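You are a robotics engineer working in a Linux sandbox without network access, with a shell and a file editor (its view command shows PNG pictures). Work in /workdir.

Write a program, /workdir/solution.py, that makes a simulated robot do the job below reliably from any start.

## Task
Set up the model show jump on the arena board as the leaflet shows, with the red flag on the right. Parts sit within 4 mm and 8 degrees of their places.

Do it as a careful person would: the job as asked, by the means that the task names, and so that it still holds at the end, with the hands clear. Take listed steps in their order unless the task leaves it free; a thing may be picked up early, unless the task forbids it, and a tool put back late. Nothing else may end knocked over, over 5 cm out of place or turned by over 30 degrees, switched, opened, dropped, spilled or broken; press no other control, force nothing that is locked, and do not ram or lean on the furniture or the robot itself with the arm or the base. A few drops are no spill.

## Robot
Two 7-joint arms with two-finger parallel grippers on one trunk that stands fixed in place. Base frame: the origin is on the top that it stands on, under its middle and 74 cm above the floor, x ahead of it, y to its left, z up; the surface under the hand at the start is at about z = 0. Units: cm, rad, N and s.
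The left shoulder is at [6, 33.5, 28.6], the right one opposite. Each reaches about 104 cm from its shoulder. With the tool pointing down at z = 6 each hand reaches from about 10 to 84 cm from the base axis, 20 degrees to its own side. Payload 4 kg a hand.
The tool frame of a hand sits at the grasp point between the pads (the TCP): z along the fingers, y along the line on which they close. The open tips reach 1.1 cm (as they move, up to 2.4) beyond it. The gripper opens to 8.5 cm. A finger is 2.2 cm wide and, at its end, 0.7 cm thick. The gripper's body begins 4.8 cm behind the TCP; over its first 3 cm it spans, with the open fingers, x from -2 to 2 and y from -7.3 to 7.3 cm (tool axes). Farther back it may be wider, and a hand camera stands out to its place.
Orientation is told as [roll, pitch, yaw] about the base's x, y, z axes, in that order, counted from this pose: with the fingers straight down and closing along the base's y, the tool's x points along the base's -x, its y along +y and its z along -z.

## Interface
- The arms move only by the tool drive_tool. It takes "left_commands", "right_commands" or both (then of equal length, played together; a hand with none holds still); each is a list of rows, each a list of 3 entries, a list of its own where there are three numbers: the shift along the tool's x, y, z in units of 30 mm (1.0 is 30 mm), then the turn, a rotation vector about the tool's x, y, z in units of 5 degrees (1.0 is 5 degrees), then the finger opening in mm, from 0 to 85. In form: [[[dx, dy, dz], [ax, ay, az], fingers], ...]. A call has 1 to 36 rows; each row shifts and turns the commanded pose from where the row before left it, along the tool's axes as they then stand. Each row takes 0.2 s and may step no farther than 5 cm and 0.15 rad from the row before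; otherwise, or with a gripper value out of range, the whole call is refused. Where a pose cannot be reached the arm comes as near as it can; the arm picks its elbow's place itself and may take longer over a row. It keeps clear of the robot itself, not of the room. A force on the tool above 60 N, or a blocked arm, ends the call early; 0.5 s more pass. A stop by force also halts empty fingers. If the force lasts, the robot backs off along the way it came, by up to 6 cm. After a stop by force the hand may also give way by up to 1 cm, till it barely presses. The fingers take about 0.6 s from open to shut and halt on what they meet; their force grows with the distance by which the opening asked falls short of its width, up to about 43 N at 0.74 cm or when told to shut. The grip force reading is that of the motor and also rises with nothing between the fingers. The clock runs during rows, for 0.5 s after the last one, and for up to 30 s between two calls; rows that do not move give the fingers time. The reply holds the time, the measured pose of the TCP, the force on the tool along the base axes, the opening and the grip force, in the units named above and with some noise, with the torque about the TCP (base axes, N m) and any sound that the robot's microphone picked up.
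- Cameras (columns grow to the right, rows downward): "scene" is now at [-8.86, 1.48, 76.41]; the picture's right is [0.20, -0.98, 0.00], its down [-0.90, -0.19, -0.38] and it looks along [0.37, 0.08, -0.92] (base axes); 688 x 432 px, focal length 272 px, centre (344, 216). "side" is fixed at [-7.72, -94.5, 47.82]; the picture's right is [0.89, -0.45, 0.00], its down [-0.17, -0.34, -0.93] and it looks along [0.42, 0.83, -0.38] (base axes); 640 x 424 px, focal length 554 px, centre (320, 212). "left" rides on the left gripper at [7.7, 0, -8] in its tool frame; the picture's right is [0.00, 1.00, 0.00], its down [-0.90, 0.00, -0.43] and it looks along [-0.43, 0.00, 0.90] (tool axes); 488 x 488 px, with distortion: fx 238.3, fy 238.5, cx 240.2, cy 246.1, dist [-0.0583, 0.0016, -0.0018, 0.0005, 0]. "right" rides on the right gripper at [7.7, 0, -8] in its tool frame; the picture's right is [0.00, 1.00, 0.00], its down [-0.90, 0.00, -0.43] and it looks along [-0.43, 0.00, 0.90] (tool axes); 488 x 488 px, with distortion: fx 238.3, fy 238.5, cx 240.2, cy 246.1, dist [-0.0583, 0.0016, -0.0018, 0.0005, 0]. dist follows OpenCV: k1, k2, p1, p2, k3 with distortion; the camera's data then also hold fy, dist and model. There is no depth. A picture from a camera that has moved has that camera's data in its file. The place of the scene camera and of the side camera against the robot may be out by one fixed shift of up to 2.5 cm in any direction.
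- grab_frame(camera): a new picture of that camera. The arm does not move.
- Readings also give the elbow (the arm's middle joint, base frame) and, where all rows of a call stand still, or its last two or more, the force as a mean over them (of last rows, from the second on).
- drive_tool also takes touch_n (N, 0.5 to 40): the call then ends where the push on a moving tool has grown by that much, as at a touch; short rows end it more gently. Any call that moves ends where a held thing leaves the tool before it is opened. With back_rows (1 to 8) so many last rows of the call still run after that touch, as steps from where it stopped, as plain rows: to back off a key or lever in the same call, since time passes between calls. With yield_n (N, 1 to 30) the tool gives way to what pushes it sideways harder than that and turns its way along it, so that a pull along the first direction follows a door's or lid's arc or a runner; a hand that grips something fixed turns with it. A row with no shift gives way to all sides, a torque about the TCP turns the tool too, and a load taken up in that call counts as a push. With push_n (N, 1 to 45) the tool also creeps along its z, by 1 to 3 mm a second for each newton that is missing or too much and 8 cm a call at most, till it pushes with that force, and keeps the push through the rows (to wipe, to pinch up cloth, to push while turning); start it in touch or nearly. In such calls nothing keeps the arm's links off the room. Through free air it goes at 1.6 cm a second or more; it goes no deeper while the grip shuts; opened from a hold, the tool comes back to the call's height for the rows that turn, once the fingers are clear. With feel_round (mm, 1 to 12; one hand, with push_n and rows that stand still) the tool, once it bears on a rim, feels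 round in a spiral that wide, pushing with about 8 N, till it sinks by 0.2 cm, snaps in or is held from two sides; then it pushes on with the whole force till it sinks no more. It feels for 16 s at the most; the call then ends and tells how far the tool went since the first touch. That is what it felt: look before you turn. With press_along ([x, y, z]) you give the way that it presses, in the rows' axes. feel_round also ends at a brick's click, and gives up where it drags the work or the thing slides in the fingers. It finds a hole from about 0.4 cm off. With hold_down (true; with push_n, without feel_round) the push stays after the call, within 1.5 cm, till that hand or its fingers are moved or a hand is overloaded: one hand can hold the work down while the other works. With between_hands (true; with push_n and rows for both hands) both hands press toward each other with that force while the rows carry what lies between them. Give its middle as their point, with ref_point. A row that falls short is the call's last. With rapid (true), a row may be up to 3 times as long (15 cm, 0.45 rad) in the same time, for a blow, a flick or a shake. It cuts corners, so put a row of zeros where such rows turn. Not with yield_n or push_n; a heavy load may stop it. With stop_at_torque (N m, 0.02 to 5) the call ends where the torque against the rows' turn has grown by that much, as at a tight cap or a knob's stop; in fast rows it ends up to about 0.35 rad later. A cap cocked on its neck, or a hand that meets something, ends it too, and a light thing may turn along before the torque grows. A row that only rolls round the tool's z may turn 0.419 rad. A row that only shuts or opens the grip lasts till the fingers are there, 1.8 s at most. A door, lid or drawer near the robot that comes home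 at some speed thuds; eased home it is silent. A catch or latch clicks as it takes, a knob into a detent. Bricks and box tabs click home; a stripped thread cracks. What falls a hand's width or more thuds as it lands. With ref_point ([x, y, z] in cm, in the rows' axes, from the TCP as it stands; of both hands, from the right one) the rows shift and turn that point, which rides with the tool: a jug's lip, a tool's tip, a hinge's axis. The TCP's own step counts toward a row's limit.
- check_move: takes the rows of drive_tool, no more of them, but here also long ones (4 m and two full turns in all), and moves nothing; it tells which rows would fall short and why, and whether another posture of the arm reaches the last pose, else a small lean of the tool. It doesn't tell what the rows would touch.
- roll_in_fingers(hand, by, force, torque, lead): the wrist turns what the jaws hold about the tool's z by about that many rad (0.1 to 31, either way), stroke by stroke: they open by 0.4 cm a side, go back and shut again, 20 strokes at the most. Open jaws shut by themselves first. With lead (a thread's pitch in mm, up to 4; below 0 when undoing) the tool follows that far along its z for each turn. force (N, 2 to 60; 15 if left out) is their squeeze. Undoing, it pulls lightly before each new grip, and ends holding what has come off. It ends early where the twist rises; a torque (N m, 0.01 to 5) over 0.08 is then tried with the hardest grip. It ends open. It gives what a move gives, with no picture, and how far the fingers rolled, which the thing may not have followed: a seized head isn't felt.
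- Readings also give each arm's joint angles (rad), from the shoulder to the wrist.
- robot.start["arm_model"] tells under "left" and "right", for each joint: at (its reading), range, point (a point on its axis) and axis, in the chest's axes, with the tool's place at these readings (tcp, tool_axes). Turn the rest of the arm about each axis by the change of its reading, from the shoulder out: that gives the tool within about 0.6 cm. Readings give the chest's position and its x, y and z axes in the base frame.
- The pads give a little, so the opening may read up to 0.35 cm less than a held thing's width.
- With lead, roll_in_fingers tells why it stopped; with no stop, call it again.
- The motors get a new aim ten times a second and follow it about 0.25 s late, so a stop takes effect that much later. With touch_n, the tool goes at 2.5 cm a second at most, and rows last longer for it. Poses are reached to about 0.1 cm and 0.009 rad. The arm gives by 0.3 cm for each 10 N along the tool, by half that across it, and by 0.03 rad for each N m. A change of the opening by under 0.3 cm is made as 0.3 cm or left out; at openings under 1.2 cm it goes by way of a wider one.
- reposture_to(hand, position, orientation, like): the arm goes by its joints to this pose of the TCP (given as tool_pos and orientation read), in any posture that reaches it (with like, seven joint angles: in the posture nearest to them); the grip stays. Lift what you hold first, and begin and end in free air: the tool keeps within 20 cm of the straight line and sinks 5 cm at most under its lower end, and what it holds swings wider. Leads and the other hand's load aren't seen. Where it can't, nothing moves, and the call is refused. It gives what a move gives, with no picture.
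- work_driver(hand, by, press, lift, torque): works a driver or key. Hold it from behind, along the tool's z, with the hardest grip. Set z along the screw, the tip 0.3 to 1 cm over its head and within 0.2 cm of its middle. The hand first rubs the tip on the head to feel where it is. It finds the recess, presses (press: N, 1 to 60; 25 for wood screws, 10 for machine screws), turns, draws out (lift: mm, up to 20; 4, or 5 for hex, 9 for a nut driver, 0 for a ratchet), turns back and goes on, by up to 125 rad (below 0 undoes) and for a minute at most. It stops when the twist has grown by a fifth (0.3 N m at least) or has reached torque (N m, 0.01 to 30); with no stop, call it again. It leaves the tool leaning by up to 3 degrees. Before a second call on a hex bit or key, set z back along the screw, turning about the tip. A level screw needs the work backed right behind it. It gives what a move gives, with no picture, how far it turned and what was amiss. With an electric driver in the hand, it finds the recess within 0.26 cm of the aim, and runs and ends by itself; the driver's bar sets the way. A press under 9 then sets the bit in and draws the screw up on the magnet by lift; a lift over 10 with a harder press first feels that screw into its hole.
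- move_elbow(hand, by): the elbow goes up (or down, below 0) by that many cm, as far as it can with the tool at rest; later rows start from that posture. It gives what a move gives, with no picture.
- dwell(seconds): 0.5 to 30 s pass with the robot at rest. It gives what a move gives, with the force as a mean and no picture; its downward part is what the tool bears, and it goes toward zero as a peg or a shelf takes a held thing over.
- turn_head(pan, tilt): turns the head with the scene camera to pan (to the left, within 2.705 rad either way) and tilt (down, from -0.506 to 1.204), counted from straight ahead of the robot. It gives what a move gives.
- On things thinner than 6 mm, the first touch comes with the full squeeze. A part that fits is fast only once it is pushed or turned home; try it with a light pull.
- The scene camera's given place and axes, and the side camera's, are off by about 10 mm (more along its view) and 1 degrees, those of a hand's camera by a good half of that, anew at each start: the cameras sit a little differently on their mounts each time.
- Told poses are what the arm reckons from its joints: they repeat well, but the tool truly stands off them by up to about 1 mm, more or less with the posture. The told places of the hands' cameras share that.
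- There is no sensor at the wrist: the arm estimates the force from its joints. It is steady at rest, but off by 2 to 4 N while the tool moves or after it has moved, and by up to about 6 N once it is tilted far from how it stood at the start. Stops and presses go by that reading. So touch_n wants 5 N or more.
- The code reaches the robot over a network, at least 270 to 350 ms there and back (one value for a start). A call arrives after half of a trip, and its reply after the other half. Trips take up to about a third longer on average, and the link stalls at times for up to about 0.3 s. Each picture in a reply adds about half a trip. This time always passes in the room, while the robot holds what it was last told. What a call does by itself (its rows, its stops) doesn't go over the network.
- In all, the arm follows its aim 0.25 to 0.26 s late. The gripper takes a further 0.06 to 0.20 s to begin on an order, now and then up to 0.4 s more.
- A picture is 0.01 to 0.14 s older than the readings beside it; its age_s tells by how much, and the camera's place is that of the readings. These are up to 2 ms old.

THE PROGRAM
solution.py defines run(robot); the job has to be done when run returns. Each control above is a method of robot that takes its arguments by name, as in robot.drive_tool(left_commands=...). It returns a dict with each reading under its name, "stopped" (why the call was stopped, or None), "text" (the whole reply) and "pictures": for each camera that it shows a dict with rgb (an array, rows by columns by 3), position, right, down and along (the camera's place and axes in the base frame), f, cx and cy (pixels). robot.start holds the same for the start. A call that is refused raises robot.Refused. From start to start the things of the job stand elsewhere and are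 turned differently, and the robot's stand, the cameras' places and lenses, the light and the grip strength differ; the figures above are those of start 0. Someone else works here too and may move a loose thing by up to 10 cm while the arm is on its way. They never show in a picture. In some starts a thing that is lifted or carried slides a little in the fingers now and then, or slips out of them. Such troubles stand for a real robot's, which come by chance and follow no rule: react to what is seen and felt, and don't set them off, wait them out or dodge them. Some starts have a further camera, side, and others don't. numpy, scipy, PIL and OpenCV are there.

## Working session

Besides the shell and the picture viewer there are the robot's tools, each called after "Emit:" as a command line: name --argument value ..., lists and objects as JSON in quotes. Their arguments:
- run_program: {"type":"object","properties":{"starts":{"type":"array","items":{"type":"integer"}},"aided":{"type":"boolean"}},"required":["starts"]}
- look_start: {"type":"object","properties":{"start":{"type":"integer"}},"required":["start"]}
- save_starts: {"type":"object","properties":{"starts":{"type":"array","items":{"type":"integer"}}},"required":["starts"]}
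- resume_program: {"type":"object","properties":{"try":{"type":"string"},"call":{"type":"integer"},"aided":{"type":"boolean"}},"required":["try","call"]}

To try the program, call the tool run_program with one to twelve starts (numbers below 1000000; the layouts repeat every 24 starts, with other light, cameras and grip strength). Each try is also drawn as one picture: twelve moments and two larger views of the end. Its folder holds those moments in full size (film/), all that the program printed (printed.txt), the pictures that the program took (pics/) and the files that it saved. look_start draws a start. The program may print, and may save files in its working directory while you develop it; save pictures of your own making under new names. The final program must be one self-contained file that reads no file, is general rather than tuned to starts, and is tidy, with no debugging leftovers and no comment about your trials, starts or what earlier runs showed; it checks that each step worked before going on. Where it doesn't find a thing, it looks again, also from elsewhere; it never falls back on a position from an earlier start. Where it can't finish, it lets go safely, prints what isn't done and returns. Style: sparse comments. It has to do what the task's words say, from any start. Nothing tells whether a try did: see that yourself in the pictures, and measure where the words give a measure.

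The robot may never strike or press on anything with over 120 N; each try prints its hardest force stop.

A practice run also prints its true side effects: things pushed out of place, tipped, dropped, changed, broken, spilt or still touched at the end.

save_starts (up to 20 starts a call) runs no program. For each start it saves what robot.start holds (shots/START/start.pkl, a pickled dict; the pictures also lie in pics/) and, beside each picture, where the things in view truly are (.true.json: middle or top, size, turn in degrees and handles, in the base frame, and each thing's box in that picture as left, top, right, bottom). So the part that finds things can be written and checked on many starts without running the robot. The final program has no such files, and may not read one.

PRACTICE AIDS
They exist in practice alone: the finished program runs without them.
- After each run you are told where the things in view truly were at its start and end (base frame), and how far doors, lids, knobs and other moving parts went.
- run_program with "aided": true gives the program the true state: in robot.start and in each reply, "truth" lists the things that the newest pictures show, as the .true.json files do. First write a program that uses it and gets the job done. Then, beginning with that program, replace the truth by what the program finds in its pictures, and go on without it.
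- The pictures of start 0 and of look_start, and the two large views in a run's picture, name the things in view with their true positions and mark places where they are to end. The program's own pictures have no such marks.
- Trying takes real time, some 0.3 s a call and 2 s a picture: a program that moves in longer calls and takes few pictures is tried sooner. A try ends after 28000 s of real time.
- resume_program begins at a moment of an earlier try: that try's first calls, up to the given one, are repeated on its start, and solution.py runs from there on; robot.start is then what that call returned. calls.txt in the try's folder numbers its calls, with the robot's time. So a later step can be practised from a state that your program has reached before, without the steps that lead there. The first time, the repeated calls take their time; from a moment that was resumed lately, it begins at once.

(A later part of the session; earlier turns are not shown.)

```bash
cd /workdir; grep -v "drive\|repos\|PIC" runs/010_start16/log.txt | cut -c1-330 | sed -n '24,190p'
```

```text
41/123s observe ('lack', ['wall'], [('blue pole', '[29.83 38.99  1.77] y88.6 t0.0', 0.17, 0), ('short standard', '[46.99 23.86  0.48] y92.7 t0.1', 0.28, 0), ('tall standard', '[46.76 29.49  0.53] y91.9 t0.1', 0.22, 0), ('tall standard', '[46.4  40.73  0.53] y1.5 t0.1', 0.25, 0), ('short standard', '[46.61 35.13  0.48] y-176.6 t0
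50/147s observe ('lack', ['wall'], [('red pole', '[24.62 39.03  1.76] y-91.1 t0.0', 0.44, 0), ('short standard', '[46.87 24.09  0.5 ] y92.6 t0.1', 0.17, 0), ('tall standard', '[46.63 29.7   0.52] y91.6 t0.0', 0.19, 0)]) (0.2s)
52/156s observe ('lack', ['wall'], []) (0.1s)
54/161s observe ('lack', ['wall'], [('red pole', '[24.74 39.02  1.76] y-91.0 t0.0', 0.26, 0)]) (0.1s)
62/177s observe ('lack', ['wall'], []) (0.1s)
65/190s observe ('lack', [], [('planter', '[ 16.95 -12.96   0.15] y19.8 t0.1', 0.2, 0), ('cup', '[ 19.59 -18.87  -0.07] y-61.3 t0.0', 0.2, 0), ('planter', '[ 48.47 -18.97   0.14] y80.6 t0.0', 0.2, 0), ('cup', '[ 31.49 -32.59   0.04] y-85.5 t0.0', 0.25, 0), ('cup', '[ 41.62 -38.27   0.02] y102.5 t0.0', 0.29, 0), ('white flag', '[
65/190s choose ('wall', '[ 24.48 -47.51  -0.09] y116.8 t0.1', 'right', 'w', 2.2, '[ 24.63 -47.79   4.77] y-63.2 t12.0', 'the wall', 'cost 1.6') (0.1s)
68/204s observe ('lack', [], [('cup', '[ 31.27 -32.54   0.03] y-86.4 t0.0', 0.25, 0), ('cup', '[ 41.38 -38.24  -0.02] y101.8 t0.0', 0.24, 0), ('wall', '[ 24.23 -47.55  -0.18] y116.7 t0.1', 0.12, 0)]) (0.7s)
68/204s choose ('wall', '[ 24.23 -47.55  -0.18] y116.7 t0.1', 'right', 'w', 2.2, '[ 24.38 -47.82   4.68] y-63.3 t12.0', 'the wall', 'cost 0.4') (0.1s)
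78/228s see_load ('score 0.85', 'moved', array([-0.04,  0.11, -0.26]), array([ 0.1, -0.5,  0.2])) (0.2s)
78/228s see_board [30.79  1.93 -0.01] y-90.4 t0.1 (0.1s)
78/228s sight_slot [30.9   1.78  6.06] y-90.2 t11.4 (0.2s)
81/231s see_load ('score 0.81', 'moved', array([0.03, 0.02, 0.04]), array([0. , 0. , 0.1])) (0.0s)
81/231s see_board [30.78  1.94 -0.03] y-90.4 t0.1 (0.1s)
81/231s sight_slot [30.92  1.8   6.09] y-90.1 t11.4 (0.1s)
86/239s lower short -0.02 (0.0s)
90/244s see_board [30.77  1.93 -0.  ] y-90.3 t0.1 (0.1s)
90/244s see_slot ('the wall', True) (0.0s)
90/244s choose ('planter', '[ 48.47 -18.97   0.14] y80.6 t0.0', 'right', 'w', 6.0, '[ 48.47 -18.97   2.62] y-9.4 t0.0', 'the right planter', 'cost 0.4') (0.1s)
92/249s observe ('lack', [], [('planter', '[ 48.26 -19.1    0.22] y80.1 t0.0', 0.1, 0), ('cup', '[43.96 -5.01 -0.07] y-56.3 t0.0', 0.2, 0), ('red flag', '[ 57.32 -30.69   0.04] y45.2 t0.1', 0.11, 0), ('cup', '[ 41.16 -38.52  -0.05] y101.9 t0.0', 0.24, 0), ('white flag', '[ 42.88 -11.08   0.01] y-78.9 t0.0', 0.26, 0)]) (0.6s)
92/249s choose ('planter', '[ 48.26 -19.1    0.22] y80.1 t0.0', 'right', 'w', 6.0, '[ 48.26 -19.1    2.71] y-9.9 t0.0', 'the right planter', 'cost -0.4') (0.1s)
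100/264s Trying again: the fingers missed the planter.
100/264s choose ('planter', '[ 48.26 -19.1    0.22] y80.1 t0.0', 'right', 'w', 6.0, '[ 48.26 -19.1    2.71] y-9.9 t0.0', 'the right planter', 'cost -0.4') (0.1s)
102/266s observe ('lack', [], [('cup', '[43.94 -5.   -0.04] y-56.3 t0.0', 0.18, 0), ('red flag', '[ 57.32 -30.71   0.05] y45.1 t0.1', 0.11, 0), ('cup', '[ 41.16 -38.57  -0.04] y102.4 t0.0', 0.24, 0), ('planter', '[ 51.21 -12.17   0.12] y81.2 t0.0', 0.12, 0)]) (0.3s)
102/266s choose ('planter', '[ 51.21 -12.17   0.12] y81.2 t0.0', 'right', 'w', 6.0, '[ 51.21 -12.17   2.6 ] y-8.8 t0.0', 'the right planter', 'cost 0.3') (0.1s)
104/269s observe ('lack', ['white flag'], [('cup', '[43.9  -5.04 -0.04] y-55.9 t0.0', 0.18, 0), ('white flag', '[ 42.88 -11.08   0.01] y-78.9 t0.0', 0.26, 1), ('planter', '[ 51.22 -12.19   0.2 ] y81.2 t0.0', 0.1, 0)]) (0.2s)
104/269s choose ('planter', '[ 51.22 -12.19   0.2 ] y81.2 t0.0', 'right', 'w', 6.0, '[ 51.22 -12.19   2.68] y-8.8 t0.0', 'the right planter', 'cost -0.4') (0.1s)
120/303s see_load ('score 0.74', 'moved', array([0.07, 0.  , 0.03]), array([-0. ,  0.1,  0.1])) (0.2s)
120/303s see_board [30.92  2.    0.03] y-90.3 t0.1 (0.1s)
120/303s sight_slot [25.44 -2.96  4.06] y179.8 t0.1 (0.3s)
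123/306s see_load ('score 0.85', 'moved', array([-0.01,  0.  , -0.03]), array([-0.1,  0.2,  0.1])) (0.0s)
123/306s see_board [30.94  1.99  0.02] y-90.3 t0.1 (0.0s)
123/306s sight_slot [25.44 -2.97  4.03] y179.8 t0.3 (0.1s)
128/313s lower short 0.35 (0.0s)
132/316s see_load ('score 0.79', 'moved', array([-0.  ,  0.  , -0.02]), array([-0. ,  0.2,  0.1])) (0.0s)
132/316s see_board [30.95  2.01  0.02] y-90.4 t0.1 (0.0s)
132/316s sight_slot [25.44 -2.95  4.  ] y179.8 t0.4 (0.1s)
137/323s lower short 0.48 (0.0s)
142/334s see_board [30.92  1.94  0.01] y-90.2 t0.1 (0.1s)
142/334s see_slot ('the right planter', True) (0.0s)
142/334s choose ('planter', '[ 16.95 -12.96   0.15] y19.8 t0.1', 'left', 'w', 2.2, '[ 16.95 -12.96   3.84] y19.8 t0.0', 'the left planter', 'cost 2.7') (0.5s)
146/354s observe ('lack', ['white flag'], [('planter', '[ 16.89 -13.09   0.19] y19.8 t0.1', 0.11, 0), ('cup', '[ 19.56 -19.03  -0.07] y-60.6 t0.0', 0.12, 0), ('white flag', '[ 42.88 -11.08   0.01] y-78.9 t0.0', 0.26, 1)]) (0.1s)
146/354s choose ('planter', '[ 16.89 -13.09   0.19] y19.8 t0.1', 'left', 'w', 2.2, '[ 16.89 -13.09   3.88] y19.8 t0.0', 'the left planter', 'cost 1.4') (0.2s)
156/374s see_load ('score 0.77', 'moved', array([-0.04,  0.05, -0.01]), array([-0., -0.,  0.])) (0.0s)
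156/374s see_board [31.06  1.9   0.03] y-90.0 t0.0 (0.1s)
156/374s sight_slot [25.51  6.93  5.22] y90.0 t0.1 (0.1s)
159/377s see_load ('score 0.77', 'moved', array([ 0.  ,  0.03, -0.02]), array([-0., -0.,  0.])) (0.0s)
159/377s see_board [31.07  1.91  0.01] y-90.0 t0.1 (0.1s)
159/377s sight_slot [25.49  6.94  5.19] y90.0 t0.2 (0.1s)
164/385s lower short -0.03 (0.0s)
168/390s see_board [31.01  1.92 -0.01] y-90.1 t0.0 (0.1s)
168/390s see_slot ('the left planter', True) (0.0s)
168/390s choose ('short standard', '[46.87 24.09  0.5 ] y92.6 t0.1', 'left', 'w', 1.4, '[46.85 24.08 12.11] y92.6 t0.1', 'the left short standard', 'cost 0.2') (0.2s)
170/393s observe ('lack', ['tall standard', 'white flag'], [('blue pole', '[29.73 38.98  1.82] y89.0 t0.0', 0.3, 0), ('red pole', '[24.67 39.06  1.78] y-90.9 t0.0', 0.36, 0), ('short standard', '[46.98 23.99  0.53] y92.6 t0.1', 0.12, 0), ('tall standard', '[46.63 29.7   0.52] y91.6 t0.0', 0.19, 1), ('short standard', '[46.56 35.
170/393s choose ('short standard', '[46.98 23.99  0.53] y92.6 t0.1', 'left', 'w', 1.4, '[46.96 23.98 12.14] y92.6 t0.1', 'the left short standard', 'cost -0.5') (0.2s)
180/414s see_load ('score 0.81', 'moved', array([-0.  ,  0.06, -0.03]), array([0. , 0.1, 0. ])) (0.0s)
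180/414s see_board [30.95  1.9   0.03] y-90.0 t0.0 (0.1s)
180/414s sight_slot [31.   15.46 12.25] y-0.0 t0.1 (0.1s)
183/417s see_load ('score 0.79', 'moved', array([-0.02, -0.02,  0.  ]), array([ 0.1, -0.1,  0. ])) (0.0s)
183/417s see_board [30.94  1.9  -0.02] y-90.0 t0.0 (0.1s)
183/417s sight_slot [31.   15.47 12.21] y-0.0 t0.2 (0.1s)
188/425s lower short 0.09 (0.0s)
192/430s see_board [30.95  1.92 -0.01] y-90.0 t0.0 (0.1s)
192/430s see_slot ('the left short standard', True) (0.0s)
192/430s choose ('short standard', '[46.56 35.2   0.51] y-177.3 t0.0', 'left', 'w', 1.4, '[46.56 35.2  12.13] y-87.3 t0.0', 'the right short standard', 'cost 0.6') (0.1s)
194/436s observe ('lack', ['tall standard', 'white flag'], [('blue pole', '[29.64 38.98  1.8 ] y88.9 t0.0', 0.22, 0), ('red pole', '[24.59 39.06  1.75] y-91.0 t0.0', 0.26, 0), ('tall standard', '[46.2  40.88  0.59] y3.3 t0.1', 0.15, 0), ('short standard', '[46.42 35.26  0.51] y-176.9 t0.1', 0.12, 0), ('white flag', '[ 42.88 -11.
194/436s choose ('short standard', '[46.42 35.26  0.51] y-176.9 t0.1', 'left', 'w', 1.4, '[46.42 35.25 12.13] y-86.9 t0.0', 'the right short standard', 'cost -0.2') (0.1s)
203/456s see_load ('score 0.95', 'moved', array([-0.91,  0.06, -0.03]), array([-0. , -4.6,  0. ])) (0.3s)
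203/456s see_board [31.01  1.97  0.04] y-90.2 t0.0 (0.1s)
203/456s sight_slot [ 31.01 -11.55  12.28] y-90.2 t4.6 (0.4s)
206/459s see_load ('score 0.97', 'moved', array([-0.02, -0.02, -0.02]), array([ 0.1, -0.1,  0. ])) (0.0s)
206/459s see_board [30.98  2.01  0.01] y-90.1 t0.0 (0.1s)
206/459s sight_slot [ 31.02 -11.51  12.25] y-90.0 t4.7 (0.1s)
211/468s lower short -0.01 (0.0s)
215/473s see_board [31.    2.    0.01] y-90.2 t0.0 (0.1s)
215/473s see_slot ('the right short standard', True) (0.0s)
215/473s choose ('tall standard', '[46.2  40.88  0.59] y3.3 t0.1', 'left', 'w', 1.4, '[46.18 40.86 16.2 ] y-86.7 t0.1', 'the left tall standard', 'cost 0.3') (0.1s)
217/478s observe ('lack', ['tall standard', 'white flag'], [('blue pole', '[29.61 38.98  1.76] y88.9 t0.0', 0.21, 0), ('red pole', '[24.59 39.06  1.73] y-91.0 t0.0', 0.24, 0), ('tall standard', '[46.2  40.88  0.59] y3.3 t0.1', 0.3, 1), ('white flag', '[ 42.88 -11.08   0.01] y-78.9 t0.0', 0.26, 1)]) (0.4s)
219/486s observe ('lack', ['tall standard', 'white flag'], [('white flag', '[ 42.88 -11.08   0.01] y-78.9 t0.0', 0.26, 1)]) (0.9s)
221/495s observe ('lack', ['tall standard', 'white flag'], [('blue pole', '[29.72 39.03  1.79] y89.1 t0.0', 0.18, 0), ('red pole', '[24.71 39.12  1.79] y-90.9 t0.1', 0.2, 0), ('white flag', '[ 42.88 -11.08   0.01] y-78.9 t0.0', 0.26, 1), ('tall standard', '[42.53  9.72  0.49] y-90.4 t0.1', 0.22, 0)]) (0.4s)
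221/495s choose ('tall standard', '[42.53  9.72  0.49] y-90.4 t0.1', 'left', 'w', 1.4, '[42.55  9.74 16.1 ] y179.6 t0.1', 'the left tall standard', 'cost 0.1') (0.1s)
223/499s observe ('lack', ['tall standard', 'cup'], [('cup', '[43.9  -5.04 -0.04] y-55.9 t0.0', 0.18, 1), ('white flag', '[ 42.68 -13.01  -0.02] y-118.5 t0.0', 0.24, 0), ('tall standard', '[42.53  9.79  0.47] y-89.4 t0.1', 0.13, 0)]) (1.1s)
223/499s choose ('tall standard', '[42.53  9.79  0.47] y-89.4 t0.1', 'left', 'w', 1.4, '[42.53  9.82 16.09] y-179.4 t0.1', 'the left tall standard', 'cost -0.6') (0.1s)
233/519s see_load ('score 0.96', 'moved', array([-0.06,  0.06, -0.05]), array([ 0.1, -0.1,  0. ])) (0.0s)
233/519s see_board [30.95  1.98  0.01] y-89.9 t0.0 (0.0s)
233/519s sight_slot [37.21 15.42 16.18] y-89.9 t0.1 (0.1s)
236/522s see_load ('score 0.95', 'moved', array([-0.03, -0.13, -0.03]), array([ 0.2, -0.1, -0. ])) (0.0s)
236/522s see_board [30.98  1.98  0.02] y-89.9 t0.0 (0.0s)
236/522s sight_slot [37.16 15.43 16.16] y-89.9 t0.4 (0.1s)
241/531s lower short 0.06 (0.0s)
245/536s see_board [30.93  1.95  0.02] y-89.9 t0.0 (0.0s)
245/536s see_slot ('the left tall standard', True) (0.1s)
247/543s observe ('lack', ['tall standard', 'cup'], [('cup', '[43.9  -5.04 -0.04] y-55.9 t0.0', 0.18, 1)]) (0.3s)
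249/552s observe ('lack', ['tall standard', 'cup'], [('cup', '[43.9  -5.04 -0.04] y-55.9 t0.0', 0.18, 1)]) (0.0s)
252/562s observe ('lack', ['tall standard'], [('white flag', '[ 42.62 -12.96  -0.02] y-119.6 t0.0', 0.26, 0), ('cup', '[ 46.93 -11.27   0.01] y168.7 t0.0', 0.22, 0)]) (0.7s)
255/575s observe ('lack', ['tall standard'], [('cup', '[ 31.18 -32.83   0.02] y-86.9 t0.0', 0.2, 0)]) (0.1s)
258/584s observe ('lack', ['tall standard'], []) (0.0s)
260/589s observe ('lack', ['tall standard'], []) (0.0s)
263/601s observe ('lack', ['tall standard'], [('red flag', '[ 57.32 -30.45   0.04] y43.3 t0.1', 0.14, 0), ('cup', '[ 41.3  -38.09  -0.03] y101.8 t0.0', 0.2, 0)]) (0.4s)
265/606s observe ('lack', ['tall standard'], [('cup', '[ 31.38 -32.48   0.02] y-86.8 t0.0', 0.2, 0), ('cup', '[ 41.48 -38.16  -0.03] y102.1 t0.0', 0.2, 0)]) (0.5s)
272/621s observe ('lack', ['tall standard'], []) (0.0s)
275/628s observe ('lack', ['tall standard'], []) (0.0s)
278/640s observe ('lack', ['tall standard'], [('cup', '[ 41.48 -38.06  -0.03] y101.8 t0.0', 0.36, 0)]) (0.0s)
281/652s observe ('lack', ['tall standard'], []) (0.0s)
283/656s observe ('lack', ['tall standard'], [('cup', '[ 41.54 -37.76   0.  ] y102.3 t0.0', 0.51, 0)]) (0.1s)
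290/673s observe ('lack', ['tall standard'], [('cup', '[ 31.34 -32.44  -0.01] y-86.1 t0.0', 0.23, 0), ('cup', '[ 41.42 -37.79   0.01] y103.7 t0.0', 0.2, 0)]) (0.1s)
292/682s observe ('lack', ['tall standard'], []) (0.0s)
295/695s observe ('lack', ['tall standard'], [('red flag', '[ 57.32 -30.32   0.04] y42.6 t0.1', 0.15, 0), ('cup', '[ 45.21 -10.99   0.01] y2.2 t0.0', 0.39, 0)]) (0.2s)
297/699s observe ('lack', ['tall standard', 'cup'], [('cup', '[ 31.19 -32.72  -0.01] y-86.3 t0.0', 0.24, 0), ('white flag', '[ 42.63 -13.03   0.01] y-116.7 t0.0', 0.23, 0), ('cup', '[ 45.21 -10.99   0.01] y2.2 t0.0', 0.39, 1)]) (0.6s)
300/712s observe ('lack', ['tall standard', 'cup'], [('cup', '[ 45.21 -10.99   0.01] y2.2 t0.0', 0.39, 1)]) (0.5s)
302/722s observe ('lack', ['tall standard', 'cup'], [('cup', '[ 45.21 -10.99   0.01] y2.2 t0.0', 0.39, 1)]) (0.5s)
305/733s observe ('lack', ['tall standard', 'cup'], [('cup', '[ 45.21 -10.99   0.01] y2.2 t0.0', 0.39, 1)]) (0.5s)
307/737s observe ('lack', ['tall standard', 'cup'], [('cup', '[ 45.21 -10.99   0.01] y2.2 t0.0', 0.39, 1)]) (1.0s)
309/743s observe ('lack', ['cup'], [('tall standard', '[42.72 -3.03  0.51] y167.1 t0.0', 0.25, 0)]) (1.0s)
309/743s choose ('tall standard', '[42.72 -3.03  0.51] y167.1 t0.0', 'right', 'w', 1.4, '[42.73 -3.03 16.12] y77.1 t0.0', 'the right tall standard', 'cost 0.2') (0.1s)
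311/747s observe ('lack', [], [('white flag', '[ 42.37 -13.47   0.01] y-119.7 t0.0', 0.23, 0), ('tall standard', '[42.51 -3.05  0.51] y-179.5 t0.2', 0.13, 0), ('cup', '[ 44.94 -11.38  -0.  ] y1.6 t0.0', 0.2, 0)]) (1.1s)
311/747s choose ('tall standard', '[42.51 -3.05  0.51] y-179.5 t0.2', 'right', 'w', 1.4, '[42.55 -3.05 16.12] y90.5 t0.2', 'the right tall standard', 'cost 0.1') (0.1s)
313/750s observe ('lack', [], [('white flag', '[ 42.63 -13.24   0.01] y-124.7 t0.0', 0.23, 0), ('tall standard', '[42.52 -3.04  0.53] y179.4 t0.1', 0.13, 0), ('cup', '[ 44.9  -11.39  -0.  ] y1.5 t0.0', 0.24, 0)]) (0.6s)
313/750s choose ('tall standard', '[42.52 -3.04  0.53] y179.4 t0.1', 'right', 'w', 1.4, '[42.55 -3.05 16.14] y89.4 t0.1', 'the right tall standard', 'cost -0.6') (0.1s)
323/769s see_load ('score 0.87', 'moved', array([1.57, 0.02, 0.  ]), array([-0. ,  9.1,  0. ])) (0.4s)
323/769s see_board [31.06  1.97  0.11] y-90.4 t0.0 (0.0s)
323/769s sight_slot [ 37.17 -10.64  16.44] y89.7 t9.1 (0.4s)
326/773s see_load ('score 0.85', 'moved', array([-0.02,  0.02, -0.01]), array([ 0., -0.,  0.])) (0.0s)
326/773s see_board [31.13  1.95  0.13] y-90.5 t0.0 (0.0s)
326/773s sight_slot [ 37.19 -10.65  16.46] y89.5 t9.1 (0.1s)
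331/782s lower short -0.20 (0.0s)
335/787s see_board [31.12  1.92  0.02] y-90.5 t0.0 (0.0s)
335/787s see_slot ('the right tall standard', True) (0.1s)
335/787s choose ('cup', '[ 41.42 -37.79   0.01] y103.7 t0.0', 'right', 'w', 4.29, '[ 41.17 -36.77   2.46] y13.7 t0.0', 'the cup on the right tall standard', 'cost 0.4') (0.2s)
337/792s observe ('lack', [], [('cup', '[ 31.2  -32.66  -0.01] y-86.9 t0.0', 0.29, 0), ('cup', '[ 41.38 -38.35   0.01] y101.8 t0.0', 0.1, 0)]) (0.4s)
337/792s choose ('cup', '[ 41.38 -38.35   0.01] y101.8 t0.0', 'right', 'w', 4.29, '[ 41.16 -37.32   2.46] y11.8 t0.0', 'the cup on the right tall standard', 'cost -0.4') (0.2s)
343/808s see_load ('score 0.70', 'moved', array([-0.04,  0.1 ,  0.05]), array([ 0. , -0.3, -0. ])) (0.4s)
343/808s see_board [30.89  1.87 -0.02] y-90.4 t0.1 (0.1s)
343/808s sight_slot [ 37.07 -10.5   13.55] y-0.4 t0.3 (0.5s)
346/811s see_load ('score 0.68', 'moved', array([0.01, 0.01, 0.  ]), array([-0. ,  0.1,  0.1])) (0.4s)
346/811s see_board [30.92  1.83 -0.01] y-90.3 t0.0 (0.1s)
346/811s sight_slot [ 37.11 -10.53  13.55] y-0.2 t0.2 (0.5s)
350/822s lower short -0.02 (0.0s)
354/826s see_board [30.91  1.84 -0.04] y-90.3 t0.0 (0.1s)
354/826s see_slot ('the cup on the right tall standard', True) (0.0s)
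354/826s choose ('cup', '[ 19.56 -19.03  -0.07] y-60.6 t0.0', 'left', 'w', 4.29, '[ 20.08 -19.95   2.45] y29.4 t0.0', 'the cup on the right short standard', 'cost 0.7') (0.2s)
358/843s observe ('lack', [], [('cup', '[ 19.53 -18.99  -0.1 ] y-60.3 t0.0', 0.11, 0), ('cup', '[ 31.44 -32.86  -0.08] y-86.4 t0.1', 0.18, 0)]) (0.4s)
358/843s choose ('cup', '[ 19.53 -18.99  -0.1 ] y-60.3 t0.0', 'left', 'w', 4.29, '[ 20.05 -19.91   2.45] y29.7 t0.0', 'the cup on the right short standard', 'cost -0.5') (0.1s)
373/879s see_load ('score 0.69', 'moved', array([-0.03,  0.04, -0.02]), array([-0. ,  0. ,  0.1])) (0.4s)
373/879s see_board [31.06  2.01  0.18] y-90.1 t0.1 (0.1s)
373/879s sight_slot [ 31.01 -10.48  10.84] y180.0 t0.1 (0.4s)
376/883s see_load ('score 0.70', 'moved', array([0.  , 0.02, 0.01]), array([-0. ,  0.1,  0.1])) (0.4s)
376/883s see_board [31.07  2.02  0.18] y-90.1 t0.1 (0.1s)
376/883s sight_slot [ 31.02 -10.49  10.84] y-180.0 t0.2 (0.5s)
381/895s lower short -0.29 (0.0s)
385/901s see_board [31.06  2.04  0.19] y-90.1 t0.1 (0.1s)
385/901s see_slot ('the cup on the right short standard', True) (0.0s)
385/901s choose ('cup', '[ 31.44 -32.86  -0.08] y-86.4 t0.1', 'right', 'w', 4.29, '[ 31.85 -33.89   2.63] y3.6 t12.0', 'the cup on the left short standard', 'cost 1.9') (0.3s)
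395/922s observe ('lack', [], [('cup', '[ 31.19 -32.69  -0.04] y-86.2 t0.1', 0.12, 0)]) (0.3s)
395/922s choose ('cup', '[ 31.19 -32.69  -0.04] y-86.2 t0.1', 'right', 'w', 4.29, '[ 31.61 -33.72   2.64] y3.8 t12.0', 'the cup on the left short standard', 'cost 0.6') (0.1s)
405/945s see_load ('score 0.77', 'moved', array([-0.05,  0.07,  0.  ]), array([-0.1, -0.1,  0.1])) (0.0s)
405/945s see_board [30.84  1.75  0.02] y-90.2 t0.0 (0.1s)
405/945s sight_slot [31.29 14.26 10.8 ] y-0.1 t11.9 (0.1s)
408/948s see_load ('score 0.74', 'moved', array([-0.01, -0.01, -0.  ]), array([-0. , -0.1,  0. ])) (0.3s)
408/948s see_board [30.84  1.75  0.01] y-90.3 t0.0 (0.0s)
408/948s sight_slot [31.3  14.24 10.79] y-0.2 t11.8 (0.4s)
413/959s lower short -0.01 (0.0s)
417/964s see_board [30.84  1.74  0.03] y-90.2 t0.0 (0.1s)
417/964s see_slot ('the cup on the left short standard', True) (0.0s)
417/964s Trying again: no way to take the cup.
417/964s Trying again: no way to take the cup.
417/964s Trying again: no way to take the cup.
```

```bash
cd /workdir && ls && wc -l src/* && cat build.sh ed.py
```

```text
__pycache__
build.sh
c1.py
c2.py
c3.py
devlib.py
dims.py
ed.py
fake.py
fk.sh
m1.py
m2.py
m3.py
mounts16.pkl
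pics
runs
samples.pkl
shots
snaplib.py
solution.py
src
start0
startmounts.pkl
t1.py
t2.py
t3.py
t4.py
t5.py
t_follow.py
t_kin.py
t_lay.py
t_spot.py
tools_list.py
truthlib.py
v
v24.py
v6.py
v8.py
v8b.py
  161 src/10_geom.py
  120 src/20_arm.py
  172 src/30_fit.py
  144 src/40_kinds.py
  274 src/50_spot.py
  197 src/60_motion.py
  100 src/70_plan.py
  200 src/80_world.py
  448 src/90_job.py
   69 src/dev_hook.py
   52 src/explore2.py
   62 src/explore_base.py
    1 src/x_survey.py
 2000 total
#!/bin/sh
# build.sh [dev]
cd /workdir; cat src/[0-9]*.py > solution.py
[ "$1" = dev ] && cat src/dev_hook.py >> solution.py
[ -n "$2" ] && cat "$2" >> solution.py
python -m py_compile solution.py && wc -l solution.py

def sub(p,a,b,n=1):
    p='/workdir/src/'+[f for f in __import__('os').listdir('/workdir/src') if f.startswith(p)][0]
    s=open(p).read(); assert a in s,(p,a); open(p,'w').write(s.replace(a,b) if n==0 else s.replace(a,b,n))
def cut(p,a,b,new):
    p='/workdir/src/'+[f for f in __import__('os').listdir('/workdir/src') if f.startswith(p)][0]
    s=open(p).read(); i=s.index(a); j=s.index(b,i+1) if b else len(s); open(p,'w').write(s[:i]+new+s[j:])
```

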